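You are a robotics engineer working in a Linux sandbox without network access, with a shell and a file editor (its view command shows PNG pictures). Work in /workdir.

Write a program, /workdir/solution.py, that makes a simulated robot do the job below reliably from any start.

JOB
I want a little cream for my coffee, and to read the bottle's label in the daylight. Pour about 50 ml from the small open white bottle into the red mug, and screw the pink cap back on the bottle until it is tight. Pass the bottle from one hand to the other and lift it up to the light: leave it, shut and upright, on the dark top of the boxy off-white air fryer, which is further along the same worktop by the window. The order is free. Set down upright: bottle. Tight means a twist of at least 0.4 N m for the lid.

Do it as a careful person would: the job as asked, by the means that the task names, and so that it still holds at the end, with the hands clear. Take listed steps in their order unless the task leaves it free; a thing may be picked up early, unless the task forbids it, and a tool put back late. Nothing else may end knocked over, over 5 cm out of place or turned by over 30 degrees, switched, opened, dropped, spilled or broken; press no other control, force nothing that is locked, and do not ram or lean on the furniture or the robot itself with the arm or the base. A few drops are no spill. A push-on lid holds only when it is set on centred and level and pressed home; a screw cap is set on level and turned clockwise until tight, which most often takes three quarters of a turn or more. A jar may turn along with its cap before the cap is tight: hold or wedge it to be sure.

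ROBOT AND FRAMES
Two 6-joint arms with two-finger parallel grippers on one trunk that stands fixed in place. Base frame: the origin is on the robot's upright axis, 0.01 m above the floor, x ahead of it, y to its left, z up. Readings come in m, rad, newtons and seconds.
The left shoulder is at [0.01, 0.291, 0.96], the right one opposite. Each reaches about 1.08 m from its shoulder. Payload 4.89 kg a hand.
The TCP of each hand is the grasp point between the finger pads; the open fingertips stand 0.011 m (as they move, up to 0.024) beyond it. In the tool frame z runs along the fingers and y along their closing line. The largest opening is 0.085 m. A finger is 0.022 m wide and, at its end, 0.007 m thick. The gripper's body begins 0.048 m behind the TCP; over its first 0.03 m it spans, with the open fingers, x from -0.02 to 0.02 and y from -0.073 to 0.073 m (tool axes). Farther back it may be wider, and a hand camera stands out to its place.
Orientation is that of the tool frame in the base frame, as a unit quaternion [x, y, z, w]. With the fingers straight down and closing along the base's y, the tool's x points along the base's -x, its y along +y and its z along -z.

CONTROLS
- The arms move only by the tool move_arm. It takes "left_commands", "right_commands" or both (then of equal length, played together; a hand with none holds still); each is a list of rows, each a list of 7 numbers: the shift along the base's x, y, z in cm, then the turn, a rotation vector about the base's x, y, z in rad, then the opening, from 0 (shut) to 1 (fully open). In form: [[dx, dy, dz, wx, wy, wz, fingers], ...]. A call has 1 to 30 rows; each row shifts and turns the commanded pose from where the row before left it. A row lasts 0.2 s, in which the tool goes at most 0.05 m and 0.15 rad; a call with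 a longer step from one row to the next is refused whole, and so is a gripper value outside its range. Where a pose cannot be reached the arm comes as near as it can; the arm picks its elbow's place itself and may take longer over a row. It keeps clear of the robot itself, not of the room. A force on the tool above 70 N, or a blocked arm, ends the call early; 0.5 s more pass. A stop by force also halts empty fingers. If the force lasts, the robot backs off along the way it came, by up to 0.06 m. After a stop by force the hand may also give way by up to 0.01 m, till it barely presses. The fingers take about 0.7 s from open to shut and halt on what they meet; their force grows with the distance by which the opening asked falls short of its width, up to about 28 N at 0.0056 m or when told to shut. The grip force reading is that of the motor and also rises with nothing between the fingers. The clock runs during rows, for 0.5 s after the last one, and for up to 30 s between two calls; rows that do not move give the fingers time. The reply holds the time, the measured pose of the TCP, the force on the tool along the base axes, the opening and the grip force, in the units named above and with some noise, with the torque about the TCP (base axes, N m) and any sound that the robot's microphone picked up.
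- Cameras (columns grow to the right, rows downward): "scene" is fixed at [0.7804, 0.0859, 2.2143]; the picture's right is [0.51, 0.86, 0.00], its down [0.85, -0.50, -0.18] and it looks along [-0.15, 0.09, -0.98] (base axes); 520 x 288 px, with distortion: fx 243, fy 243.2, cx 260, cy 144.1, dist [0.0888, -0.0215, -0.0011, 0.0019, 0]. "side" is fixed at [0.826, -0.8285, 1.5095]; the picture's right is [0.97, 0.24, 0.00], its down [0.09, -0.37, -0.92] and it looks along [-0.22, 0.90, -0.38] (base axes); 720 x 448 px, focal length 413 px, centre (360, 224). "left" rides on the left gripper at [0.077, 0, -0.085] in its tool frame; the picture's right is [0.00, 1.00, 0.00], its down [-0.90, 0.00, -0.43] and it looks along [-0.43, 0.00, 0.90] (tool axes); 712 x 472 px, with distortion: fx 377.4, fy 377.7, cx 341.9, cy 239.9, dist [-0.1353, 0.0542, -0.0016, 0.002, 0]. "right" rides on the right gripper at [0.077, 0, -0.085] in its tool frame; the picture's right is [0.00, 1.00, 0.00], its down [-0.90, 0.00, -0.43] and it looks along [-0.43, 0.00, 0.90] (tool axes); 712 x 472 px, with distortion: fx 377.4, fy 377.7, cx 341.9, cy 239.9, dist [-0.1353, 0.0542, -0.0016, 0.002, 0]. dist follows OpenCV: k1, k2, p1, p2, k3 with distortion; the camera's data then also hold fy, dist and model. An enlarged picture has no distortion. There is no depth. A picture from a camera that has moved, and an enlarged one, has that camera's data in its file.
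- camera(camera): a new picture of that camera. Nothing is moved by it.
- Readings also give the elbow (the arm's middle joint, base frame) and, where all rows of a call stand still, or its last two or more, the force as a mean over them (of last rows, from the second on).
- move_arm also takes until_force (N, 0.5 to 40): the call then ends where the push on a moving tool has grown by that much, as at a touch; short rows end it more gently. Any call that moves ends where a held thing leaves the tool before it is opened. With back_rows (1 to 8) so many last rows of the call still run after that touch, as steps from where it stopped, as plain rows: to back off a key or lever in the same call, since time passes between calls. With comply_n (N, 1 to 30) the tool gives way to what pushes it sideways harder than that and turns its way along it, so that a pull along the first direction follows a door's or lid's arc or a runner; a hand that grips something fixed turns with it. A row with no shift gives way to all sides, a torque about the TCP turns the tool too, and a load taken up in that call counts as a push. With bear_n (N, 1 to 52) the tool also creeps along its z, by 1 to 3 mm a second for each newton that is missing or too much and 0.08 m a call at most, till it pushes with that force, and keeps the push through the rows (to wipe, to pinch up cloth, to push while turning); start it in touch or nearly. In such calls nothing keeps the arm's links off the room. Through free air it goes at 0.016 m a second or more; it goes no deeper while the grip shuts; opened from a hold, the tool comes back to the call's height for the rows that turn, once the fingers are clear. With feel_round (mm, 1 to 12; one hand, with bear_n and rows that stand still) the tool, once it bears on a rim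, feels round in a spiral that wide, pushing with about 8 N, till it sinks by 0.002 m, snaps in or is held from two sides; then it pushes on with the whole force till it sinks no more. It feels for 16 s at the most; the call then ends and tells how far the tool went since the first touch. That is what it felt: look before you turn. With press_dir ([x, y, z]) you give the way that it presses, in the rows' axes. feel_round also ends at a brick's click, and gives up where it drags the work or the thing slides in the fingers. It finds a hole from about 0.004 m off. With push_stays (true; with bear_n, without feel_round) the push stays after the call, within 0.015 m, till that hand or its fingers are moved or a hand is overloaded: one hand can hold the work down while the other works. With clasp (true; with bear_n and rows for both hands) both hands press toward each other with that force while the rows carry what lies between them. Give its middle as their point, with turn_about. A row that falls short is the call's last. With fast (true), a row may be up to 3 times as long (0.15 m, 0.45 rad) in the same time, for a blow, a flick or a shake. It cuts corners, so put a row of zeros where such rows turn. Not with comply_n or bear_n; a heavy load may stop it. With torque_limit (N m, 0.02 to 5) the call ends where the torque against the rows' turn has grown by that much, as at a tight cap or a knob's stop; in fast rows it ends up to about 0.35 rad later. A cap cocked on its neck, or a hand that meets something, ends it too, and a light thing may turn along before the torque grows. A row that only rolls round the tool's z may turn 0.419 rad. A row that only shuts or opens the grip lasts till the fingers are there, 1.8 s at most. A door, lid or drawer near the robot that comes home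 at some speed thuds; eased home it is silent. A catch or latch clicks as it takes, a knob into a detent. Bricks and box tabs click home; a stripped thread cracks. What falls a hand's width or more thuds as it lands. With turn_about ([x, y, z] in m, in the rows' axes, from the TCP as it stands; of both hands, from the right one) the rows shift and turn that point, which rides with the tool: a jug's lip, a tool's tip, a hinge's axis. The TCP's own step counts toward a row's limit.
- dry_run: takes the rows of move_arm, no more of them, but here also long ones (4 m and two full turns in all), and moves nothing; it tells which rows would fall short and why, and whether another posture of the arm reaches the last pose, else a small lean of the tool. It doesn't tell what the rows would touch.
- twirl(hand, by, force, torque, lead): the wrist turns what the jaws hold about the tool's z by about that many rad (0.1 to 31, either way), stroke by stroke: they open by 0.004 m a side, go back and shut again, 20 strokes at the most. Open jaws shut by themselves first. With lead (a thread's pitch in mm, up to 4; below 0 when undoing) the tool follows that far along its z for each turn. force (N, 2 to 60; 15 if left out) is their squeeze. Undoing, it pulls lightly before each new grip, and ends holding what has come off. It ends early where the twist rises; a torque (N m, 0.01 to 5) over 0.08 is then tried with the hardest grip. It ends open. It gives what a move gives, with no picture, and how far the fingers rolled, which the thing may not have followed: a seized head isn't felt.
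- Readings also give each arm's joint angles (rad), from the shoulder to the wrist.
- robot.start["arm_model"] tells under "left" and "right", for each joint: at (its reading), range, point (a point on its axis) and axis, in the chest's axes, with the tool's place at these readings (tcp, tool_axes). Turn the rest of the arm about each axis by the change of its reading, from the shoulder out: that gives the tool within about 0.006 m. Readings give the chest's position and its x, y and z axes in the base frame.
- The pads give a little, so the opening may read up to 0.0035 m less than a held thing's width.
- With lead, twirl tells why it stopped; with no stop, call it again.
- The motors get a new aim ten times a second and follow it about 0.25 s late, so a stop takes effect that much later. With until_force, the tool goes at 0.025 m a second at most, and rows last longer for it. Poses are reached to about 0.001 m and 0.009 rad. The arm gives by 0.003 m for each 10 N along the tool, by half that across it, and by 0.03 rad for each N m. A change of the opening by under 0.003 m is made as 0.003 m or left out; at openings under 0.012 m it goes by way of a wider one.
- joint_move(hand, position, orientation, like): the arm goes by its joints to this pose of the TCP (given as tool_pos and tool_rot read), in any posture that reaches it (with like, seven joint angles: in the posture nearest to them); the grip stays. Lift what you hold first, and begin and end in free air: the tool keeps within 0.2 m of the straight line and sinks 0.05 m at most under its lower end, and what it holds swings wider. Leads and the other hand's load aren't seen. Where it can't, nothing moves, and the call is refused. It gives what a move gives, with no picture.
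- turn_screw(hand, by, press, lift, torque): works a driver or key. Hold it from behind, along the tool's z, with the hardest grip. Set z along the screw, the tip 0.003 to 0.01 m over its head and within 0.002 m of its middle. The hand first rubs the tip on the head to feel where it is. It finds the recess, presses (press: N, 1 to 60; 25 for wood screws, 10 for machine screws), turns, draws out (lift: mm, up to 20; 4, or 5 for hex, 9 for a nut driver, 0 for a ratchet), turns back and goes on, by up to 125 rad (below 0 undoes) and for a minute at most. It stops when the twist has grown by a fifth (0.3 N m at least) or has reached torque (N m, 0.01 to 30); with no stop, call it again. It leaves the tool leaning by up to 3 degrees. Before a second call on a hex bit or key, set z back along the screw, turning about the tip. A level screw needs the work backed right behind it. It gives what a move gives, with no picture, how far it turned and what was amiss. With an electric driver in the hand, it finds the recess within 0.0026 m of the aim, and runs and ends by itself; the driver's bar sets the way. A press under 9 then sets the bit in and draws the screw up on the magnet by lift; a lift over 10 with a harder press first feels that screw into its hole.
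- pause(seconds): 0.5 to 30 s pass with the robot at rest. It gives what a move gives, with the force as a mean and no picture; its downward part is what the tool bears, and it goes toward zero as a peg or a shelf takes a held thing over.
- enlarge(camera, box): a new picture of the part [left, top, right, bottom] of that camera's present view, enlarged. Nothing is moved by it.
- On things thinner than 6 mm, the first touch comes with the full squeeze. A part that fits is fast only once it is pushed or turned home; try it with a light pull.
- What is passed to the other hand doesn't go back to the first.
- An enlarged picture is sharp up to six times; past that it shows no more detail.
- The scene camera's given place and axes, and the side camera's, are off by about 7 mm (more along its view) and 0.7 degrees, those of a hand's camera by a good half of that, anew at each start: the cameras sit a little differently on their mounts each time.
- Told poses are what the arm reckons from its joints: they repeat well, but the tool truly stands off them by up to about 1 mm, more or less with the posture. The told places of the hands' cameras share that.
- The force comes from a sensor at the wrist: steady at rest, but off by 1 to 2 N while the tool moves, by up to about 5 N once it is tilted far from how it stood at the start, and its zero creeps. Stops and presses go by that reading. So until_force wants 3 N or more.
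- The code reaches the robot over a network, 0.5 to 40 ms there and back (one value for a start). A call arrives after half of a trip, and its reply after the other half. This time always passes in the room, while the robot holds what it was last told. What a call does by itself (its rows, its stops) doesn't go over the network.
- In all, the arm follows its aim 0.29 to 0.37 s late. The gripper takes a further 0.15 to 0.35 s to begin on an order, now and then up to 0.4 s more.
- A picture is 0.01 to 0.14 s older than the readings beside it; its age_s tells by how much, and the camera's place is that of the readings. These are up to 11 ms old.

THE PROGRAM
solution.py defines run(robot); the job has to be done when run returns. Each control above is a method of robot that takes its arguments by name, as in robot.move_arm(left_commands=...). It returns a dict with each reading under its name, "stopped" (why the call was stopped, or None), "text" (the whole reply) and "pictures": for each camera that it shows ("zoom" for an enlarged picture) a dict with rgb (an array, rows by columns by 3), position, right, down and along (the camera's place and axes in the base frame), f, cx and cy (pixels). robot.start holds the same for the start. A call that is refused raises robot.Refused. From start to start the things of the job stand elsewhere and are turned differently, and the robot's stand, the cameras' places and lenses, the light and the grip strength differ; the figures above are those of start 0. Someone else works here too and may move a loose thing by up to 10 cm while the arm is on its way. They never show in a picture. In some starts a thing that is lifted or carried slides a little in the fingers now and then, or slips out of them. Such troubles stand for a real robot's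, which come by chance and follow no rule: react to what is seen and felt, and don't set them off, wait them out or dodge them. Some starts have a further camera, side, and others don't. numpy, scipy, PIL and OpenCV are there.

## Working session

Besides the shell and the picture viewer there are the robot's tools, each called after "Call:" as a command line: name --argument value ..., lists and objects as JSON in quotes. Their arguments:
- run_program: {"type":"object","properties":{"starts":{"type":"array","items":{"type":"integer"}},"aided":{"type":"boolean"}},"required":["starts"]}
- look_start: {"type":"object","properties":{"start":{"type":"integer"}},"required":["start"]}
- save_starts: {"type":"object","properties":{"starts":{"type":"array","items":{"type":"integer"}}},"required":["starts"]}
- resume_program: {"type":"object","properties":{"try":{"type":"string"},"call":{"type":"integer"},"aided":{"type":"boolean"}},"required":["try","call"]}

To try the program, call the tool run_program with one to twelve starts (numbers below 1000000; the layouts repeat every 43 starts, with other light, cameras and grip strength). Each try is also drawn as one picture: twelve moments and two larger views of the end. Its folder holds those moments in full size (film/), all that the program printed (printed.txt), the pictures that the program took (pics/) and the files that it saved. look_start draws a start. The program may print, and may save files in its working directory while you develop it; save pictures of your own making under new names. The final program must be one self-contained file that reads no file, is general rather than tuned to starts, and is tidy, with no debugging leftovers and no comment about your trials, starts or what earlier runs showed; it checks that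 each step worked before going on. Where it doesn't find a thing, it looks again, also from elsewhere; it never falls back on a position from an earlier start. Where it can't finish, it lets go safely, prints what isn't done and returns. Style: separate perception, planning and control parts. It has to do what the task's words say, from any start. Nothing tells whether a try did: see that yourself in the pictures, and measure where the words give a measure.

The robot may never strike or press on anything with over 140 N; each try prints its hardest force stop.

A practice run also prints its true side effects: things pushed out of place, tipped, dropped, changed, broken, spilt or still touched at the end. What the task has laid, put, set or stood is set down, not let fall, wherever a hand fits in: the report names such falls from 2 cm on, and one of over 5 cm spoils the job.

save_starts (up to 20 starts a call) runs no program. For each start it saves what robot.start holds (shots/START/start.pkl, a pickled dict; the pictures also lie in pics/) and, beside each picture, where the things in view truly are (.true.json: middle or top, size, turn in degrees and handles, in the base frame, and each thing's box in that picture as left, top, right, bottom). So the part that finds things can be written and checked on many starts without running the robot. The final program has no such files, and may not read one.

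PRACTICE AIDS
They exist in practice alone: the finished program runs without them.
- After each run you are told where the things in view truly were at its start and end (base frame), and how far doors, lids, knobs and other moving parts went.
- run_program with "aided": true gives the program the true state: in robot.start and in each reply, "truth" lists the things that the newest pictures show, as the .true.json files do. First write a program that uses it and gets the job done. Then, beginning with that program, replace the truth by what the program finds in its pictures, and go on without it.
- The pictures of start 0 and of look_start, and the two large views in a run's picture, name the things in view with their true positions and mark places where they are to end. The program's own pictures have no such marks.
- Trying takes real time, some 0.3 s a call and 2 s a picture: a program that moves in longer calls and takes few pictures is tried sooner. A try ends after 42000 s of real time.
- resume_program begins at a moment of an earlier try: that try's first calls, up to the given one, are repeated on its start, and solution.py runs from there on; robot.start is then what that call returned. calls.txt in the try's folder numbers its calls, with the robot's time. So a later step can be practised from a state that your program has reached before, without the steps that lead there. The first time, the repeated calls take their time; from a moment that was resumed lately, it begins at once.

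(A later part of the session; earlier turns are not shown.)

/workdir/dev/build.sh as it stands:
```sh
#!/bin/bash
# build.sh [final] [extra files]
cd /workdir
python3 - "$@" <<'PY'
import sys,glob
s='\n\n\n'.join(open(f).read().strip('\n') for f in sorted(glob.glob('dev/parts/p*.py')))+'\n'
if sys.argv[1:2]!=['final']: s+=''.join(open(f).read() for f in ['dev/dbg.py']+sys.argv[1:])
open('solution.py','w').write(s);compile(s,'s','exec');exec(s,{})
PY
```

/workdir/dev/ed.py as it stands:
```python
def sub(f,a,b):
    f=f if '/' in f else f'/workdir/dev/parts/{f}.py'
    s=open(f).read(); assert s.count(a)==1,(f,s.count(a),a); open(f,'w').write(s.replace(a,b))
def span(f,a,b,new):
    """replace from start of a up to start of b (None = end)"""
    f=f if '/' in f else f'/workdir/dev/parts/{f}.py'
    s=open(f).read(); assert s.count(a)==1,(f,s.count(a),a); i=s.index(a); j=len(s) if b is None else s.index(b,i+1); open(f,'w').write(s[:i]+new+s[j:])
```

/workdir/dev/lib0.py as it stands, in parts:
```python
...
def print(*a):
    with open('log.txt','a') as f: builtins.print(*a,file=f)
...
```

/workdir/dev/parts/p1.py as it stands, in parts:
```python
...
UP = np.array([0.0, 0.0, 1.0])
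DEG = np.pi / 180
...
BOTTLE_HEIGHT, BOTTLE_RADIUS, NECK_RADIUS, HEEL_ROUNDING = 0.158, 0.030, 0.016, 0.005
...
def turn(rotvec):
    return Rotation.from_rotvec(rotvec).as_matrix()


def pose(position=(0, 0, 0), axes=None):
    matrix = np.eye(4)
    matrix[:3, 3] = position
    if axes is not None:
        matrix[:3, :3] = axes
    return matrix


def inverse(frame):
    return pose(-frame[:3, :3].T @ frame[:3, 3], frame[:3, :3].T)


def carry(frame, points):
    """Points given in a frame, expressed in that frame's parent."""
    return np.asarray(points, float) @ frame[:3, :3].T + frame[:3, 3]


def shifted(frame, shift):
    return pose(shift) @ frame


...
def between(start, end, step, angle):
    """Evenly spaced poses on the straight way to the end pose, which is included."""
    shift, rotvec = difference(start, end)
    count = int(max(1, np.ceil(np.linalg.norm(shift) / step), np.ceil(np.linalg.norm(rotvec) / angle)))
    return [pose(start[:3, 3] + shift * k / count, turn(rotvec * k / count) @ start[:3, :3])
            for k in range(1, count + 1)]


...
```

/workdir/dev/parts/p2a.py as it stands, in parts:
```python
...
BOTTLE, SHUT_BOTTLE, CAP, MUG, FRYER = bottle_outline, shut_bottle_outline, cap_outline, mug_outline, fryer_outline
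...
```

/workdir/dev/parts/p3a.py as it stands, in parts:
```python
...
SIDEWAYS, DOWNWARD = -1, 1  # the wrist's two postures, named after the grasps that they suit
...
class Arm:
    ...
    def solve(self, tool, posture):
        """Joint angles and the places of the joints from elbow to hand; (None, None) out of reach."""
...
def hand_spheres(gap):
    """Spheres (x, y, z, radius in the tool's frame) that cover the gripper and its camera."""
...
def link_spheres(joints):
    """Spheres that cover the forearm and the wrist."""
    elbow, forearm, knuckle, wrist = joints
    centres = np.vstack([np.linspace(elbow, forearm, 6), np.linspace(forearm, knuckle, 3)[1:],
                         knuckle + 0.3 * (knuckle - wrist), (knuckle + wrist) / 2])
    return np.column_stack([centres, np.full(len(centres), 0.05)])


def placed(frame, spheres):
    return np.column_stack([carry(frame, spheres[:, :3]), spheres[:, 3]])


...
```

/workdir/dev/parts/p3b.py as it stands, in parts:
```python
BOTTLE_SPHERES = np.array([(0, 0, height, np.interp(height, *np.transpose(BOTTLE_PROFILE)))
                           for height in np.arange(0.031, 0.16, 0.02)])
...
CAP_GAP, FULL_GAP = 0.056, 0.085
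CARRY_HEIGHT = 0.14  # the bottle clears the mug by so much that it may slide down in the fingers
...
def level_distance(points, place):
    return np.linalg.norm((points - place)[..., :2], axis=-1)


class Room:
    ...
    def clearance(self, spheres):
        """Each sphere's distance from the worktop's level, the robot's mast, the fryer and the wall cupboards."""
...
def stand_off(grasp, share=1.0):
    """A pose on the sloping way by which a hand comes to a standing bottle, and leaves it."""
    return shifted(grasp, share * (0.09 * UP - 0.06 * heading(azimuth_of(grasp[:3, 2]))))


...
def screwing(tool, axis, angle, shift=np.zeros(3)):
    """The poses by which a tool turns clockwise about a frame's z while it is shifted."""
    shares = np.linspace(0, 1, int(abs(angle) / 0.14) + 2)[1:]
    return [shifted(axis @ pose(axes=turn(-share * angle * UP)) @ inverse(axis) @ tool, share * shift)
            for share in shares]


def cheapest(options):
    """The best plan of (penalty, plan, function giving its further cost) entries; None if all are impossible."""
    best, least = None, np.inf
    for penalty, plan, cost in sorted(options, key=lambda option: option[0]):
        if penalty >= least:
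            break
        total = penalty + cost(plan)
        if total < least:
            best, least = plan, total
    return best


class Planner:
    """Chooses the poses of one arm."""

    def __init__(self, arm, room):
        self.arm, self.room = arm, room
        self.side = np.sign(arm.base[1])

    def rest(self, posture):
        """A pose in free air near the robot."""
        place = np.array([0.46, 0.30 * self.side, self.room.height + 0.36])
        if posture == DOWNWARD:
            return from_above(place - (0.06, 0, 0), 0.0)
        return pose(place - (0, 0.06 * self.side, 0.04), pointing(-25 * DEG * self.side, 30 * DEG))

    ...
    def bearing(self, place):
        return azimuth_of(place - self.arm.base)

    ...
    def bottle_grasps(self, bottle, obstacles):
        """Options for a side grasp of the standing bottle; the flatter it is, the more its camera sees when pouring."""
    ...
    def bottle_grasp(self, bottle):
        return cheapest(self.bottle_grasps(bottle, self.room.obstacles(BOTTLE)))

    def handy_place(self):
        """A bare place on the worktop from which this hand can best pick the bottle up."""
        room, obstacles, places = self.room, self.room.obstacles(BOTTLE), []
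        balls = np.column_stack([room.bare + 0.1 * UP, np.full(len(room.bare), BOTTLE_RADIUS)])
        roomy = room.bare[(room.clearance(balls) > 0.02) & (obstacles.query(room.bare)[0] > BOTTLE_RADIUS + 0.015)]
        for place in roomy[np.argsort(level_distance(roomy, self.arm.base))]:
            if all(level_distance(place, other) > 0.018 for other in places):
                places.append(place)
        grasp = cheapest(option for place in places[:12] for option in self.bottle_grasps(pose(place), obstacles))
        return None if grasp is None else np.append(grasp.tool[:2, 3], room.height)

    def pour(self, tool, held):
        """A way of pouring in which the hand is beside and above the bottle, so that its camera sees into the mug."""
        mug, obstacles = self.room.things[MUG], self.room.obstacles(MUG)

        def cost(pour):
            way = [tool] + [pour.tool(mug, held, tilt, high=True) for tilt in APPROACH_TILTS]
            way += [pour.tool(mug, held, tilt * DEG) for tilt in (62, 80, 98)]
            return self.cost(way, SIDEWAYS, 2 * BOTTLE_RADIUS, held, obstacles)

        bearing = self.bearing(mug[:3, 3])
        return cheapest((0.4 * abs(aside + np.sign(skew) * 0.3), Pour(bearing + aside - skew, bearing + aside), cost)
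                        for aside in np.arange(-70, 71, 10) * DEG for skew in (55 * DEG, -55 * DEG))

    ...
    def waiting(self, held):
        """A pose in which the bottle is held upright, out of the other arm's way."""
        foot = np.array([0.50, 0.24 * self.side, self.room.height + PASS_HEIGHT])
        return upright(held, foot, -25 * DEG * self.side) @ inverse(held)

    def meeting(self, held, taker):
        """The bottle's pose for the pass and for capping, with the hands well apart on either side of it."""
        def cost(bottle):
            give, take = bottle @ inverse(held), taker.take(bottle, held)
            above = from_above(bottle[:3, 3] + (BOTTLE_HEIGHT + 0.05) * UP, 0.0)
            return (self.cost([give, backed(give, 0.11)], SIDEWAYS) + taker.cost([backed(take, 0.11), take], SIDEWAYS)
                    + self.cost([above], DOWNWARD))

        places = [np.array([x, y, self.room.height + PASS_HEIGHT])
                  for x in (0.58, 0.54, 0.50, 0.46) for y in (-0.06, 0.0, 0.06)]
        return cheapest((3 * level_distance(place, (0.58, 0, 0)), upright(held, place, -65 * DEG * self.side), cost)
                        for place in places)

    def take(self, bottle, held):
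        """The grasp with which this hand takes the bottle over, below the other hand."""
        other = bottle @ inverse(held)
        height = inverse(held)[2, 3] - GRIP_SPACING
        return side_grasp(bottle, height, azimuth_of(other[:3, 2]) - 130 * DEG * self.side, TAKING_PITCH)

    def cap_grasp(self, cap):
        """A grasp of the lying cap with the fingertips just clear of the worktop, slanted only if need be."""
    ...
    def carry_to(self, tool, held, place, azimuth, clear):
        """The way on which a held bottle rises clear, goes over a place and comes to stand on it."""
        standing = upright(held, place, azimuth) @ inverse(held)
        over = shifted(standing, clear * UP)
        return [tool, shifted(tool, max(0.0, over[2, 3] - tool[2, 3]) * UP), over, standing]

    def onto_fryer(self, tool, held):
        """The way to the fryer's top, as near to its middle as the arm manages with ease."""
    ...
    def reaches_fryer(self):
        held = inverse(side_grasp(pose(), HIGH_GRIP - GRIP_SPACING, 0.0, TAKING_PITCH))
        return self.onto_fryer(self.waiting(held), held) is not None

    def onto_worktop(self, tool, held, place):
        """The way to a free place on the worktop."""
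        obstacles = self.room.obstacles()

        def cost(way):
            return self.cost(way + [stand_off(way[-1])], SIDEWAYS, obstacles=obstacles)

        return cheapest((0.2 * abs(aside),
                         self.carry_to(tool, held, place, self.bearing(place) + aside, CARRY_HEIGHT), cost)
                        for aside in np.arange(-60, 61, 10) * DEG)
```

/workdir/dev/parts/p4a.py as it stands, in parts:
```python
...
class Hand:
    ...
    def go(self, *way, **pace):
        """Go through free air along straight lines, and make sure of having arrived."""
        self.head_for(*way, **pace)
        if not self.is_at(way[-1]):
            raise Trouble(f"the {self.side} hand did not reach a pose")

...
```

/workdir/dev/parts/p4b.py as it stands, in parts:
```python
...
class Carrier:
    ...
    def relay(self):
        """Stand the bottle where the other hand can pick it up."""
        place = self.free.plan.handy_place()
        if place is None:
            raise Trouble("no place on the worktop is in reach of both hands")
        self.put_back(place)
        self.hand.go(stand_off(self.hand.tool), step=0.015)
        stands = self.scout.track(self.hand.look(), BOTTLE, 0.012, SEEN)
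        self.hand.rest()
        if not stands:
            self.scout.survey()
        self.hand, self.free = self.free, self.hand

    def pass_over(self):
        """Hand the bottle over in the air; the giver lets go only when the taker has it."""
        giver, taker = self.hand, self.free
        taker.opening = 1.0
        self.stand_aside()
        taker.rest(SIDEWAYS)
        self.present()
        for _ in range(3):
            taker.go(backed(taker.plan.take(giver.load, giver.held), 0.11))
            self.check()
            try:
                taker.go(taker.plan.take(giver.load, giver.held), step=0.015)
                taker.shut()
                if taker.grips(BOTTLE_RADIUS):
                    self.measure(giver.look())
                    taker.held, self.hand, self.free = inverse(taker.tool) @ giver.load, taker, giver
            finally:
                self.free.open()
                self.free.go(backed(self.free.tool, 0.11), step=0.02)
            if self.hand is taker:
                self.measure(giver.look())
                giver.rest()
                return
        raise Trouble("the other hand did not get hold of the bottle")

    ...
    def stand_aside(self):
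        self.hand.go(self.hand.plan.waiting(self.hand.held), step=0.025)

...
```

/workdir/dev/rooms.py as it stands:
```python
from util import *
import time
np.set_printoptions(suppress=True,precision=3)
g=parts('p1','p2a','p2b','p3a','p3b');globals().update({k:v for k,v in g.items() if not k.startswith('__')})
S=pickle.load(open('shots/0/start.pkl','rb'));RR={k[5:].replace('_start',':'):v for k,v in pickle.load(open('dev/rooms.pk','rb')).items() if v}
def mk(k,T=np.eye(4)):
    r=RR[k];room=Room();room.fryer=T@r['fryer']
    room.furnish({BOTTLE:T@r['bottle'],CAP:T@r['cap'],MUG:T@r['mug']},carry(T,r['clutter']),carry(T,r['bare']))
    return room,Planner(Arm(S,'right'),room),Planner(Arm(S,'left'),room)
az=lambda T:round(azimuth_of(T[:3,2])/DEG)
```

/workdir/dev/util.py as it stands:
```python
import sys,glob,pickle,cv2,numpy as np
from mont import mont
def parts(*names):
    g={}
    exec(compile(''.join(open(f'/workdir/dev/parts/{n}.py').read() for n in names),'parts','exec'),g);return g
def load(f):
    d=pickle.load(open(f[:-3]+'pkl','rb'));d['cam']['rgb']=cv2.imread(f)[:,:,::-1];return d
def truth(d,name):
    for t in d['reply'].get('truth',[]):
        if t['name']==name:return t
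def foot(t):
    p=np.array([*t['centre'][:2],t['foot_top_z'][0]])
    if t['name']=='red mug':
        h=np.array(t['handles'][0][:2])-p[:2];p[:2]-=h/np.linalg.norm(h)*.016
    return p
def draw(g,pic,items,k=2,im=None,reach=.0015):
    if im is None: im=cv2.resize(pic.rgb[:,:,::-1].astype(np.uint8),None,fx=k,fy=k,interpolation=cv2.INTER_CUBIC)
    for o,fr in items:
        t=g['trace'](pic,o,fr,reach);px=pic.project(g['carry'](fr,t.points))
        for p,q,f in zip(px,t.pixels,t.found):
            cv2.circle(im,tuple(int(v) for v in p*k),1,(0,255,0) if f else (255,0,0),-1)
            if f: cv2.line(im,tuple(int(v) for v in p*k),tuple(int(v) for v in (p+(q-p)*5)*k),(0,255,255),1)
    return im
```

View /workdir/runs/031_start76419/film.png

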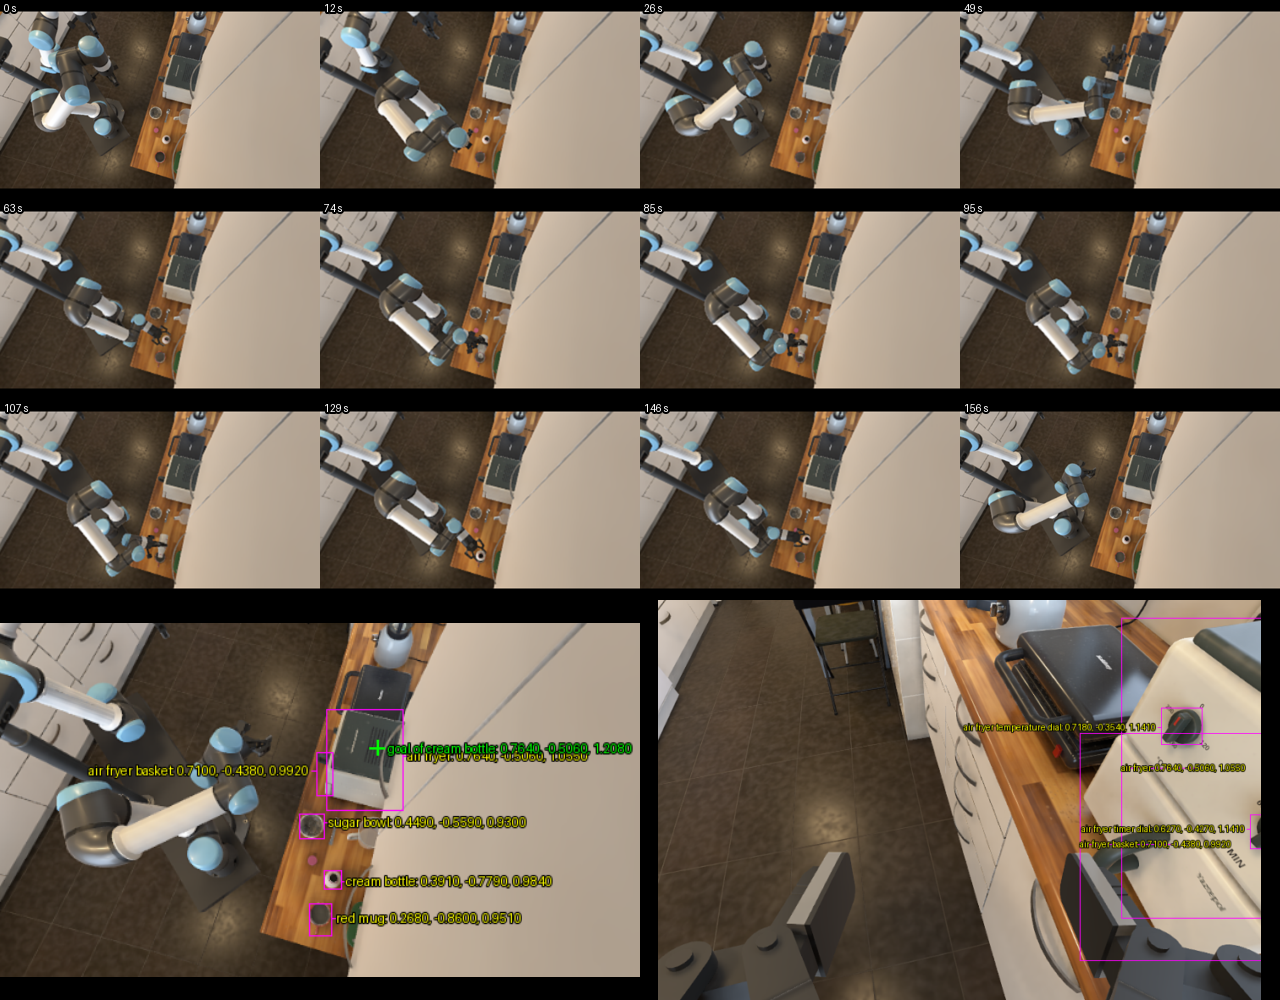

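```bash
cd /workdir && cat > /tmp/e.py <<'E'
import sys;sys.path.insert(0,'dev')
from ed import *
span('p3b','def cheapest(options):','class Planner:','''def weigh(options):
    """The least total cost among (penalty, plan, function giving its further cost) entries, and its plan."""
    least, best = np.inf, None
    for penalty, plan, cost in sorted(options, key=lambda option: option[0]):
        if penalty >= least:
            break
        total = penalty + cost(plan)
        if total < least:
            least, best = total, plan
    return least, best


def cheapest(options):
    """The best plan among some options; None if all are impossible."""
    return weigh(options)[1]


''')
span('p3b','    def handy_place(self):','    def pour(self, tool, held):','')
span('p3b','    def onto_worktop(self, tool, held, place):',None,'''    def worktop_ways(self, tool, held, place, obstacles):
        """Options for the way to a free place on the worktop."""
        def cost(way):
            return self.cost(way + [stand_off(way[-1])], SIDEWAYS, obstacles=obstacles)

        return [(0.2 * abs(aside), self.carry_to(tool, held, place, self.bearing(place) + aside, CARRY_HEIGHT), cost)
                for aside in np.arange(-60, 61, 10) * DEG]

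    def onto_worktop(self, tool, held, place):
        return cheapest(self.worktop_ways(tool, held, place, self.room.obstacles()))

    def relay_place(self, tool, held, taker):
        """The bare place on the worktop where this hand can best stand the bottle for the other one to pick it up."""
        room, obstacles, places, options = self.room, self.room.obstacles(), [], []
        balls = np.column_stack([room.bare + 0.1 * UP, np.full(len(room.bare), BOTTLE_RADIUS)])
        roomy = room.bare[(room.clearance(balls) > 0.02) & (obstacles.query(room.bare)[0] > BOTTLE_RADIUS + 0.015)]
        for place in roomy[np.argsort(level_distance(roomy, taker.arm.base))]:
            if len(places) < 20 and all(level_distance(place, other) > 0.018 for other in places):
                places.append(place)
                bringing = weigh(self.worktop_ways(tool, held, place, obstacles))[0]
                options += [(bringing + penalty, grasp, cost)
                            for penalty, grasp, cost in taker.bottle_grasps(pose(place), obstacles)]
        grasp = cheapest(options)
        return None if grasp is None else np.append(grasp.tool[:2, 3], room.height)
''')
sub('p4b','''        place = self.free.plan.handy_place()
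''','''        self.stand_aside()
        place = self.hand.plan.relay_place(self.hand.tool, self.hand.held, self.free.plan)
''')
E
python3 /tmp/e.py; cat > dev/chain.py <<'E'
"""Whole planning chain on surveyed rooms turned by an angle."""
from rooms import *
from multiprocessing import Pool
ang=float(sys.argv[1])
def c(P,way,held=None,post=SIDEWAYS,gap=FULL_GAP,sp=None): return round(P.cost(way,post,gap,held,P.room.obstacles(sp)),1)
def one(k):
    a=0 if k in('031:479','031:76419') else ang
    room,R,L=mk(k,pose(axes=turn(a*DEG*UP)));o=[k];F=inverse(room.fryer)
    try:
        g=R.bottle_grasp(room.things[BOTTLE]);held=inverse(g.tool)@room.things.pop(BOTTLE)
        tool=R.pour(shifted(g.tool,.14*UP),held).tool(room.things[MUG],held,0,True)
        o+=['aside',c(R,[tool,R.waiting(held)],held)];tool=R.waiting(held)
        if L.reaches_fryer(): return o+['left reaches']
        t=time.process_time();p=R.relay_place(tool,held,L);o+=['t',round(time.process_time()-t),carry(F,p)[:2]]
        w=R.onto_worktop(tool,held,p);o+=['bring',c(R,w[:-1],held),c(R,w+[stand_off(w[-1]),R.rest(SIDEWAYS)]),az(w[-1])]
        room.things[BOTTLE]=pose(p);cg,g=weigh(L.bottle_grasps(pose(p),room.obstacles(BOTTLE)));room.things.pop(BOTTLE)
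        o+=['grasp',round(cg,1),az(g.tool),round(-np.arcsin(g.tool[2,2])/DEG),g.gap,'elbow',round(L.arm.solve(g.tool,SIDEWAYS)[0][3],2)]
        held=inverse(g.tool)@pose(p);o+=['wait',c(L,[shifted(g.tool,.14*UP),L.waiting(held)],held)]
        o+=['cap',R.cap_grasp(room.things[CAP]) is not None];room.things.pop(CAP)
        m=L.meeting(held,R);tk=R.take(m,held);held=inverse(tk)@m;w=R.onto_fryer(tk,held);o+=['fryer',c(R,w[:-1],held),carry(F,(w[-1]@held)[:3,3])[:2]]
    except Exception as e: o+=['FAIL',repr(e)[:60]]
    return o
with Pool(4) as P:
    for o in P.imap(one,[k for k in RR if k[:3] in sys.argv[2:] or len(sys.argv)<3]): print(*o)
E
time OMP_NUM_THREADS=1 python3 dev/chain.py -45
```

```text
017:10 aside 0.0 t 3 [-0.195 -0.131] bring 0.1 0.1 0 grasp 6.3 -56 8 0.068 elbow 0.64 wait inf cap True fryer 0.0 [-0.005  0.   ]
017:18 aside 0.0 t 1 [-0.2   -0.153] bring 0.0 0.0 -4 grasp 0.0 -44 8 0.08 elbow 0.88 wait 0.0 cap True fryer 0.2 [-0.005  0.   ]
017:473 aside 0.1 t 1 [-0.191 -0.159] bring 0.0 0.0 -18 grasp 0.0 -25 8 0.08 elbow 0.91 wait 0.0 cap True fryer 0.4 [-0.005  0.   ]
017:474 aside 0.0 t 1 [-0.199 -0.157] bring 0.0 0.0 2 grasp 0.0 -38 8 0.08 elbow 0.95 wait 0.0 cap True fryer 0.9 [-0.035  0.   ]
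017:475 aside 0.0 t 1 [-0.093 -0.226] bring 0.0 0.0 -43 grasp 0.0 -43 8 0.08 elbow 0.95 wait 0.2 cap True fryer 0.8 [-0.005  0.   ]
017:478 aside inf t 1 [-0.188 -0.382] bring 0.0 0.0 -41 grasp 0.1 -68 8 0.08 elbow 0.84 wait 0.0 cap True fryer 0.3 [-0.005 -0.   ]
017:480 aside 0.0 t 1 [-0.189 -0.377] bring 0.0 0.0 -36 grasp 0.0 -60 8 0.08 elbow 0.86 wait 0.0 cap True fryer 0.0 [-0.005  0.   ]
017:481 aside inf t 1 [-0.197 -0.154] bring 0.0 0.0 -13 grasp 0.4 -56 8 0.08 elbow 0.77 wait 0.5 cap True fryer 0.0 [-0.005  0.   ]
017:482 aside inf t 1 [-0.146 -0.199] bring 0.0 0.0 -22 grasp 0.5 -59 8 0.08 elbow 0.75 wait 0.5 cap True fryer 0.1 [-0.005  0.   ]
017:483 aside 0.0 t 3 [-0.2   -0.133] bring 0.0 0.0 0 grasp 3.2 -56 8 0.068 elbow 0.65 wait inf cap True fryer 0.0 [-0.005  0.   ]
019:474 aside 0.0 t 1 [-0.196 -0.156] bring 0.0 0.0 2 grasp 0.0 -33 8 0.08 elbow 0.91 wait 0.0 cap True fryer 0.8 [-0.035  0.   ]
019:476 aside inf t 2 [-0.173 -0.173] bring 0.0 0.0 -31 grasp 1.4 -53 8 0.08 elbow 0.72 wait 1.8 cap True fryer 0.1 [-0.005  0.   ]
019:477 aside inf t 1 [-0.152 -0.2  ] bring 0.0 0.0 -21 grasp 0.4 -58 8 0.08 elbow 0.75 wait 0.4 cap True fryer 0.2 [-0.005  0.   ]
019:478 aside inf t 1 [-0.189 -0.372] bring 0.0 0.0 -39 grasp 0.0 -62 8 0.08 elbow 0.85 wait 0.0 cap True fryer 0.3 [-0.005  0.   ]
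019:482 aside inf t 1 [-0.146 -0.2  ] bring 0.0 0.0 -22 grasp 0.4 -59 8 0.08 elbow 0.74 wait 0.5 cap True fryer 0.1 [-0.005  0.   ]
019:484 aside inf t 1 [-0.189 -0.171] bring 0.0 0.1 -31 grasp 0.1 -60 8 0.08 elbow 0.86 wait 0.1 cap True fryer 0.1 [-0.005 -0.   ]
019:485 aside inf t 1 [-0.192 -0.186] bring 0.0 0.2 -45 grasp 0.3 -62 8 0.08 elbow 0.76 wait 0.3 cap True fryer 0.6 [-0.005  0.   ]
019:486 aside inf t 1 [-0.198 -0.152] bring 0.0 0.0 -22 grasp 0.0 -35 8 0.08 elbow 0.98 wait 0.0 cap True fryer 0.2 [-0.005  0.   ]
019:487 aside inf t 1 [-0.196 -0.172] bring 0.0 0.0 -18 grasp 0.0 -49 8 0.08 elbow 0.94 wait 0.0 cap True fryer 0.2 [-0.005 -0.   ]
019:488 aside inf t 1 [-0.197 -0.153] bring 0.0 0.0 -19 grasp 0.0 -41 8 0.08 elbow 0.91 wait 0.0 cap True fryer 0.1 [-0.005  0.   ]
019:489 aside inf t 2 [-0.142 -0.189] bring 0.0 0.1 -18 grasp 0.9 -52 8 0.068 elbow 0.8 wait 1.3 cap True fryer 0.1 [-0.005  0.   ]
028:510 aside inf t 1 [-0.193 -0.159] bring 0.0 0.0 -20 grasp 0.1 -49 8 0.08 elbow 0.84 wait 0.2 cap True fryer 0.1 [-0.005  0.   ]
028:511 aside inf t 3 [-0.111 -0.185] bring 0.6 0.7 -14 grasp 1.1 -27 8 0.08 elbow 0.78 wait 3.7 cap True fryer 0.1 [-0.005 -0.   ]
028:512 aside 0.0 t 1 [-0.194 -0.172] bring 0.0 0.0 -23 grasp 0.0 -46 8 0.08 elbow 1.03 wait 0.0 cap True fryer 0.2 [-0.005 -0.   ]
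028:513 aside inf t 1 [-0.165 -0.372] bring 0.0 0.0 -24 grasp 0.1 -53 8 0.08 elbow 0.85 wait 0.0 cap True fryer 0.2 [-0.005 -0.   ]
028:514 aside 0.1 t 2 [-0.136 -0.35 ] bring 0.0 0.2 -58 grasp 0.7 -71 8 0.08 elbow 0.73 wait 0.4 cap True fryer 0.3 [-0.005  0.   ]
028:515 aside 0.0 t 1 [-0.21  -0.395] bring 0.0 0.0 -23 grasp 0.0 -53 8 0.08 elbow 0.9 wait 0.0 cap True fryer 0.5 [-0.005  0.   ]
028:516 aside 0.0 t 1 [-0.201 -0.159] bring 0.0 0.0 -8 grasp 0.0 -39 8 0.08 elbow 1.08 wait 0.0 cap True fryer 0.6 [-0.005  0.   ]
028:519 aside 0.0 t 2 [-0.171 -0.174] bring 0.0 0.0 -31 grasp 1.7 -53 8 0.08 elbow 0.71 wait 2.2 cap True fryer 0.1 [-0.005  0.   ]
028:521 aside inf t 1 [-0.196 -0.177] bring 0.0 0.0 -19 grasp 0.0 -45 8 0.08 elbow 1.18 wait 0.0 cap True fryer 0.2 [-0.005 -0.   ]
028:522 aside inf t 2 [-0.197 -0.155] bring 0.0 0.0 -9 grasp 1.1 -55 8 0.08 elbow 0.7 wait 1.3 cap True fryer 0.0 [-0.005  0.   ]
028:534 aside 0.0 t 1 [-0.2   -0.158] bring 0.0 0.0 -4 grasp 0.0 -44 8 0.08 elbow 0.87 wait 0.0 cap True fryer 0.2 [-0.005  0.   ]
028:546 aside 0.0 t 2 [-0.184 -0.163] bring 0.0 0.0 -18 grasp 1.0 -55 8 0.08 elbow 0.71 wait 1.4 cap True fryer 0.0 [-0.005  0.   ]
030:1001 aside inf t 1 [-0.191 -0.162] bring 0.0 0.0 -23 grasp 0.3 -56 8 0.08 elbow 0.79 wait 0.5 cap True fryer 0.6 [-0.005 -0.   ]
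030:9009 aside inf t 1 [-0.191 -0.177] bring 0.0 0.1 -40 grasp 0.1 -58 8 0.08 elbow 0.83 wait 0.0 cap True fryer 0.3 [-0.005  0.   ]
031:12944 aside 0.0 t 1 [-0.2   -0.158] bring 0.0 0.0 -9 grasp 0.0 -38 8 0.08 elbow 0.95 wait 0.0 cap True fryer 0.6 [-0.035  0.   ]
031:135074 aside inf t 1 [-0.189 -0.156] bring 0.0 0.0 -29 grasp 0.2 -44 8 0.08 elbow 0.84 wait 0.3 cap True fryer 0.1 [-0.005  0.   ]
031:176141 aside inf t 1 [-0.196 -0.156] bring 0.0 0.0 -22 grasp 0.0 -30 8 0.08 elbow 0.91 wait 0.0 cap True fryer 0.2 [-0.005  0.   ]
031:215143 aside inf t 1 [-0.192 -0.173] bring 0.0 0.0 -29 grasp 0.0 -50 8 0.08 elbow 0.92 wait 0.0 cap True fryer 0.2 [-0.005  0.   ]
031:24813 aside 0.0 t 1 [-0.111 -0.226] bring 0.0 0.0 -12 grasp 0.0 -43 8 0.08 elbow 1.0 wait 0.0 cap True fryer 0.8 [-0.005  0.   ]
031:262789 aside inf t 2 [-0.135 -0.181] bring 0.6 0.7 -18 grasp 1.9 -42 8 0.068 elbow 0.75 wait inf cap True fryer 0.1 [-0.005 -0.   ]
031:340536 aside 5.6 t 1 [-0.2   -0.168] bring 0.0 0.0 -27 grasp 0.0 -50 8 0.08 elbow 1.0 wait 0.0 cap True fryer 0.4 [-0.005 -0.   ]
031:34877 aside inf t 2 [-0.149 -0.2  ] bring 0.1 0.1 -51 grasp 0.9 -58 8 0.08 elbow 0.71 wait 0.9 cap True fryer 0.2 [-0.005  0.   ]
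031:479 aside inf t 2 [-0.202 -0.159] bring 0.0 0.0 -9 grasp 1.6 -55 8 0.08 elbow 0.67 wait 1.6 cap True fryer 0.0 [-0.005  0.   ]
031:51736 aside 0.0 t 1 [-0.193 -0.152] bring 0.0 0.0 -17 grasp 0.0 -27 8 0.08 elbow 1.03 wait 0.0 cap True fryer 0.5 [-0.005  0.   ]
031:76419 aside inf t 1 [-0.193 -0.174] bring 0.0 0.0 -25 grasp 0.6 -62 8 0.08 elbow 0.73 wait 0.6 cap True fryer 0.0 [-0.005 -0.   ]
031:95555 aside inf t 2 [-0.145 -0.205] bring 0.0 0.1 -23 grasp 0.6 -60 8 0.08 elbow 0.72 wait 0.6 cap True fryer 0.1 [-0.005  0.   ]
real	0m50.588s
user	1m36.575s
sys	0m0.106s
```

```bash
cd /workdir && cat > dev/t_tmp.py <<'E'
from rooms import *
for k in '031:479','031:76419':
    room,R,L=mk(k);G,gap=R.bottle_grasp(room.things[BOTTLE]);held=inverse(G)@room.things.pop(BOTTLE)
    tool=R.pour(shifted(G,.14*UP),held).tool(room.things[MUG],held,0,True)
    for t in [tool]+between(tool,R.waiting(held),.05,.3):
        a,j=R.arm.solve(t,SIDEWAYS);w=t[:3,3]-R.arm.hand*t[:3,2]
        print(t[:3,3],az(t),a,round(level_distance(w,R.arm.base),3),None if a is None else room.clearance(np.vstack([placed(t,hand_spheres(.06)),link_spheres(j),placed(t@held,BOTTLE_SPHERES)])).min().round(3))
print(R.arm.hand,R.arm.offset,R.arm.limits.T)
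E
python3 dev/t_tmp.py; OMP_NUM_THREADS=1 python3 dev/chain.py 0 | cut -c1-60 | awk '{print $3,$4}' | sort | uniq -c
```

```text
[ 0.31  -0.749  1.124] -75 [-1.166 -0.509  0.     2.272  0.051 -1.711  0.02 ] 0.211 0.101
[ 0.327 -0.703  1.127] -66 [-1.197 -0.643  0.     2.316 -0.037 -1.524 -0.007] 0.181 0.056
[ 0.345 -0.656  1.131] -57 [-1.251 -0.769  0.     2.345 -0.139 -1.313 -0.037] 0.157 0.013
[ 0.362 -0.61   1.134] -48 None 0.141 None
[ 0.379 -0.564  1.138] -39 None 0.132 None
[ 0.396 -0.518  1.142] -29 None 0.129 None
[ 0.414 -0.471  1.145] -20 None 0.133 None
[ 0.431 -0.425  1.149] -11 None 0.142 None
[ 0.448 -0.379  1.153] -2 [-0.695 -0.759  0.     2.288 -0.217 -0.923 -0.107] 0.157 0.155
[ 0.465 -0.333  1.156] 7 [-0.517 -0.654  0.     2.247 -0.15  -0.941 -0.103] 0.177 0.167
[ 0.483 -0.286  1.16 ] 16 [-0.377 -0.543  0.     2.195 -0.094 -0.923 -0.107] 0.204 0.158
[ 0.5   -0.24   1.164] 25 [-0.264 -0.427  0.     2.129 -0.051 -0.879 -0.117] 0.236 0.159
[ 0.291 -0.836  1.124] -83 [-1.247 -0.31   0.     2.159  0.136 -1.767  0.028] 0.269 0.141
[ 0.307 -0.79   1.127] -75 [-1.271 -0.442  0.     2.229  0.077 -1.6    0.004] 0.23 0.117
[ 0.323 -0.745  1.13 ] -66 [-1.31  -0.571  0.     2.281 -0.002 -1.418 -0.022] 0.197 0.068
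[ 0.34  -0.699  1.134] -58 [-1.37  -0.695  0.     2.318 -0.097 -1.216 -0.052] 0.17 0.023
[ 0.356 -0.653  1.137] -50 None 0.149 None
[ 0.372 -0.607  1.14 ] -41 None 0.135 None
[ 0.388 -0.561  1.143] -33 None 0.127 None
[ 0.404 -0.515  1.146] -25 None 0.126 None
[ 0.42  -0.469  1.149] -16 None 0.131 None
[ 0.436 -0.423  1.152] -8 None 0.142 None
[ 0.452 -0.378  1.155] 0 [-0.746 -0.75   0.     2.28  -0.23  -0.831 -0.129] 0.158 0.093
[ 0.468 -0.332  1.158] 8 [-0.545 -0.645  0.     2.24  -0.157 -0.887 -0.115] 0.179 0.09
[ 0.484 -0.286  1.161] 17 [-0.389 -0.538  0.     2.19  -0.098 -0.898 -0.112] 0.205 0.099
[ 0.5   -0.24   1.164] 25 [-0.264 -0.428  0.     2.127 -0.053 -0.879 -0.117] 0.236 0.119
0.24207612 0.13398884 [[-2.967 -1.658  0.     0.035 -1.152 -2.967 -3.054]
 [ 2.967  1.955  0.     2.862  4.765  2.967  3.054]]
     45 0.0 left
      2 inf t
```

```bash
cd /workdir && cat > /tmp/e.py <<'E'
import sys;sys.path.insert(0,'dev')
from ed import *
sub('p3b','''    def meeting(self, held, taker):''','''    def way_aside(self, tool, held):
        """The way to the waiting pose: straight, or round the shoulder if that would pass too near it."""
        end = self.waiting(held)
        if self.cost([tool, end], SIDEWAYS) < 2:
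            return [end]
        return screwing(end, pose(self.arm.base), self.bearing(end[:3, 3]) - self.bearing(tool[:3, 3]))[::-1] + [end]

    def meeting(self, held, taker):''')
sub('p4b','self.hand.go(self.hand.plan.waiting(self.hand.held), step=0.025)','self.hand.go(*self.hand.plan.way_aside(self.hand.tool, self.hand.held), step=0.025)')
sub('dev/chain.py',"o+=['aside',c(R,[tool,R.waiting(held)],held)];tool=R.waiting(held)","w=R.way_aside(tool,held);o+=['aside',len(w),c(R,[tool]+w,held,gap=.06)];tool=R.waiting(held);o+=['home',R.onto_worktop(tool,held,(g.tool@held)[:3,3]) is not None]")
sub('dev/chain.py',"o+=['wait',c(L,[shifted(g.tool,.14*UP),L.waiting(held)],held)]","w=L.way_aside(shifted(g.tool,.14*UP),held);o+=['wait',len(w),c(L,[shifted(g.tool,.14*UP)]+w,held,gap=.06),'home',L.onto_worktop(L.meeting(held,R)@inverse(held),held,p) is not None]")
E
python3 /tmp/e.py; OMP_NUM_THREADS=1 python3 dev/chain.py -45 | cut -c1-175
```

```text
017:10 aside 1 0.0 home True t 3 [-0.195 -0.131] bring 0.1 0.1 0 grasp 6.3 -56 8 0.068 elbow 0.64 wait 6 4.9 home False cap True fryer 0.0 [-0.005  0.   ]
017:18 aside 1 0.0 home True t 1 [-0.2   -0.153] bring 0.0 0.0 -4 grasp 0.0 -44 8 0.08 elbow 0.88 wait 1 0.0 home True cap True fryer 0.2 [-0.005  0.   ]
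017:473 aside 1 0.1 home True t 1 [-0.191 -0.159] bring 0.0 0.0 -18 grasp 0.0 -25 8 0.08 elbow 0.91 wait 1 0.0 home True cap True fryer 0.4 [-0.005  0.   ]
017:474 aside 1 0.0 home True t 1 [-0.199 -0.157] bring 0.0 0.0 2 grasp 0.0 -38 8 0.08 elbow 0.95 wait 1 0.0 home True cap True fryer 0.9 [-0.035  0.   ]
017:475 aside 1 0.0 home True t 1 [-0.093 -0.226] bring 0.0 0.0 -43 grasp 0.0 -43 8 0.08 elbow 0.95 wait 1 0.0 home True cap True fryer 0.8 [-0.005  0.   ]
017:478 aside 10 0.0 home True t 1 [-0.188 -0.382] bring 0.0 0.0 -41 grasp 0.1 -68 8 0.08 elbow 0.84 wait 1 0.0 home True cap True fryer 0.3 [-0.005 -0.   ]
017:480 aside 1 0.0 home True t 1 [-0.189 -0.377] bring 0.0 0.0 -36 grasp 0.0 -60 8 0.08 elbow 0.86 wait 1 0.0 home True cap True fryer 0.0 [-0.005  0.   ]
017:481 aside 12 0.7 home True t 1 [-0.197 -0.154] bring 0.0 0.0 -13 grasp 0.4 -56 8 0.08 elbow 0.77 wait 1 0.3 home True cap True fryer 0.0 [-0.005  0.   ]
017:482 aside 11 0.0 home True t 1 [-0.146 -0.199] bring 0.0 0.0 -22 grasp 0.5 -59 8 0.08 elbow 0.75 wait 1 0.4 home True cap True fryer 0.1 [-0.005  0.   ]
017:483 aside 1 0.0 home True t 3 [-0.2   -0.133] bring 0.0 0.0 0 grasp 3.2 -56 8 0.068 elbow 0.65 wait 6 2.1 home False cap True fryer 0.0 [-0.005  0.   ]
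019:474 aside 1 0.0 home True t 1 [-0.196 -0.156] bring 0.0 0.0 2 grasp 0.0 -33 8 0.08 elbow 0.91 wait 1 0.0 home True cap True fryer 0.8 [-0.035  0.   ]
019:476 aside 10 0.0 home True t 2 [-0.173 -0.173] bring 0.0 0.0 -31 grasp 1.4 -53 8 0.08 elbow 0.72 wait 1 1.3 home False cap True fryer 0.1 [-0.005  0.   ]
019:477 aside 12 0.0 home True t 1 [-0.152 -0.2  ] bring 0.0 0.0 -21 grasp 0.4 -58 8 0.08 elbow 0.75 wait 1 0.4 home True cap True fryer 0.2 [-0.005  0.   ]
019:478 aside 10 0.0 home True t 1 [-0.189 -0.372] bring 0.0 0.0 -39 grasp 0.0 -62 8 0.08 elbow 0.85 wait 1 0.0 home True cap True fryer 0.3 [-0.005  0.   ]
019:482 aside 11 0.0 home True t 1 [-0.146 -0.2  ] bring 0.0 0.0 -22 grasp 0.4 -59 8 0.08 elbow 0.74 wait 1 0.4 home True cap True fryer 0.1 [-0.005  0.   ]
019:484 aside 13 0.4 home True t 1 [-0.189 -0.171] bring 0.0 0.1 -31 grasp 0.1 -60 8 0.08 elbow 0.86 wait 1 0.0 home True cap True fryer 0.1 [-0.005 -0.   ]
019:485 aside 13 0.7 home True t 1 [-0.192 -0.186] bring 0.0 0.2 -45 grasp 0.3 -62 8 0.08 elbow 0.76 wait 1 0.3 home True cap True fryer 0.6 [-0.005  0.   ]
019:486 aside 11 0.0 home True t 1 [-0.198 -0.152] bring 0.0 0.0 -22 grasp 0.0 -35 8 0.08 elbow 0.98 wait 1 0.0 home True cap True fryer 0.2 [-0.005  0.   ]
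019:487 aside 12 0.0 home True t 1 [-0.196 -0.172] bring 0.0 0.0 -18 grasp 0.0 -49 8 0.08 elbow 0.94 wait 1 0.0 home True cap True fryer 0.2 [-0.005 -0.   ]
019:488 aside 13 inf home True t 1 [-0.197 -0.153] bring 0.0 0.0 -19 grasp 0.0 -41 8 0.08 elbow 0.91 wait 1 0.0 home True cap True fryer 0.1 [-0.005  0.   ]
019:489 aside 9 0.0 home True t 2 [-0.142 -0.189] bring 0.0 0.1 -18 grasp 0.9 -52 8 0.068 elbow 0.8 wait 1 0.2 home True cap True fryer 0.1 [-0.005  0.   ]
028:510 aside 11 0.0 home True t 1 [-0.193 -0.159] bring 0.0 0.0 -20 grasp 0.1 -49 8 0.08 elbow 0.84 wait 1 0.0 home True cap True fryer 0.1 [-0.005  0.   ]
028:511 aside 11 0.0 home True t 3 [-0.111 -0.185] bring 0.6 0.7 -14 grasp 1.1 -27 8 0.08 elbow 0.78 wait 1 4.2 home False cap True fryer 0.1 [-0.005 -0.   ]
028:512 aside 1 0.0 home True t 1 [-0.194 -0.172] bring 0.0 0.0 -23 grasp 0.0 -46 8 0.08 elbow 1.03 wait 1 0.0 home True cap True fryer 0.2 [-0.005 -0.   ]
028:513 aside 9 0.0 home True t 1 [-0.165 -0.372] bring 0.0 0.0 -24 grasp 0.1 -53 8 0.08 elbow 0.85 wait 1 0.0 home True cap True fryer 0.2 [-0.005 -0.   ]
028:514 aside 1 0.1 home True t 2 [-0.136 -0.35 ] bring 0.0 0.2 -58 grasp 0.7 -71 8 0.08 elbow 0.73 wait 1 0.4 home True cap True fryer 0.3 [-0.005  0.   ]
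028:515 aside 1 0.0 home True t 1 [-0.21  -0.395] bring 0.0 0.0 -23 grasp 0.0 -53 8 0.08 elbow 0.9 wait 1 0.0 home True cap True fryer 0.5 [-0.005  0.   ]
028:516 aside 1 0.0 home True t 1 [-0.201 -0.159] bring 0.0 0.0 -8 grasp 0.0 -39 8 0.08 elbow 1.08 wait 1 0.0 home True cap True fryer 0.6 [-0.005  0.   ]
028:519 aside 1 0.0 home True t 2 [-0.171 -0.174] bring 0.0 0.0 -31 grasp 1.7 -53 8 0.08 elbow 0.71 wait 1 1.7 home False cap True fryer 0.1 [-0.005  0.   ]
028:521 aside 10 0.0 home True t 1 [-0.196 -0.177] bring 0.0 0.0 -19 grasp 0.0 -45 8 0.08 elbow 1.18 wait 1 0.0 home True cap True fryer 0.2 [-0.005 -0.   ]
028:522 aside 11 0.0 home True t 2 [-0.197 -0.155] bring 0.0 0.0 -9 grasp 1.1 -55 8 0.08 elbow 0.7 wait 1 1.0 home True cap True fryer 0.0 [-0.005  0.   ]
028:534 aside 1 0.0 home True t 1 [-0.2   -0.158] bring 0.0 0.0 -4 grasp 0.0 -44 8 0.08 elbow 0.87 wait 1 0.0 home True cap True fryer 0.2 [-0.005  0.   ]
028:546 aside 1 0.0 home True t 2 [-0.184 -0.163] bring 0.0 0.0 -18 grasp 1.0 -55 8 0.08 elbow 0.71 wait 1 0.7 home True cap True fryer 0.0 [-0.005  0.   ]
030:1001 aside 13 1.5 home True t 1 [-0.191 -0.162] bring 0.0 0.0 -23 grasp 0.3 -56 8 0.08 elbow 0.79 wait 1 0.2 home True cap True fryer 0.6 [-0.005 -0.   ]
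030:9009 aside 11 0.0 home True t 1 [-0.191 -0.177] bring 0.0 0.1 -40 grasp 0.1 -58 8 0.08 elbow 0.83 wait 1 0.0 home True cap True fryer 0.3 [-0.005  0.   ]
031:12944 aside 1 0.0 home True t 1 [-0.2   -0.158] bring 0.0 0.0 -9 grasp 0.0 -38 8 0.08 elbow 0.95 wait 1 0.0 home True cap True fryer 0.6 [-0.035  0.   ]
031:135074 aside 13 0.2 home True t 1 [-0.189 -0.156] bring 0.0 0.0 -29 grasp 0.2 -44 8 0.08 elbow 0.84 wait 1 0.1 home True cap True fryer 0.1 [-0.005  0.   ]
031:176141 aside 11 0.0 home True t 1 [-0.196 -0.156] bring 0.0 0.0 -22 grasp 0.0 -30 8 0.08 elbow 0.91 wait 1 0.0 home True cap True fryer 0.2 [-0.005  0.   ]
031:215143 aside 12 0.3 home True t 1 [-0.192 -0.173] bring 0.0 0.0 -29 grasp 0.0 -50 8 0.08 elbow 0.92 wait 1 0.0 home True cap True fryer 0.2 [-0.005  0.   ]
031:24813 aside 1 0.0 home True t 1 [-0.111 -0.226] bring 0.0 0.0 -12 grasp 0.0 -43 8 0.08 elbow 1.0 wait 1 0.0 home True cap True fryer 0.8 [-0.005  0.   ]
031:262789 aside 9 0.0 home True t 2 [-0.135 -0.181] bring 0.6 0.7 -18 grasp 1.9 -42 8 0.068 elbow 0.75 wait 6 0.9 home False cap True fryer 0.1 [-0.005 -0.   ]
031:340536 aside 11 7.3 home True t 1 [-0.2   -0.168] bring 0.0 0.0 -27 grasp 0.0 -50 8 0.08 elbow 1.0 wait 1 0.0 home True cap True fryer 0.4 [-0.005 -0.   ]
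031:34877 aside 12 0.0 home True t 2 [-0.149 -0.2  ] bring 0.1 0.1 -51 grasp 0.9 -58 8 0.08 elbow 0.71 wait 1 0.8 home True cap True fryer 0.2 [-0.005  0.   ]
031:479 aside 11 0.0 home True t 2 [-0.202 -0.159] bring 0.0 0.0 -9 grasp 1.6 -55 8 0.08 elbow 0.67 wait 1 1.6 home True cap True fryer 0.0 [-0.005  0.   ]
031:51736 aside 1 0.0 home True t 1 [-0.193 -0.152] bring 0.0 0.0 -17 grasp 0.0 -27 8 0.08 elbow 1.03 wait 1 0.0 home True cap True fryer 0.5 [-0.005  0.   ]
031:76419 aside 12 0.9 home True t 1 [-0.193 -0.174] bring 0.0 0.0 -25 grasp 0.6 -62 8 0.08 elbow 0.73 wait 1 0.6 home True cap True fryer 0.0 [-0.005 -0.   ]
031:95555 aside 11 0.0 home True t 2 [-0.145 -0.205] bring 0.0 0.1 -23 grasp 0.6 -60 8 0.08 elbow 0.72 wait 1 0.6 home True cap True fryer 0.1 [-0.005  0.   ]
```

```bash
cd /workdir && dev/build.sh && awk 'length>120' dev/parts/p*.py
```

```text
(no output)
```

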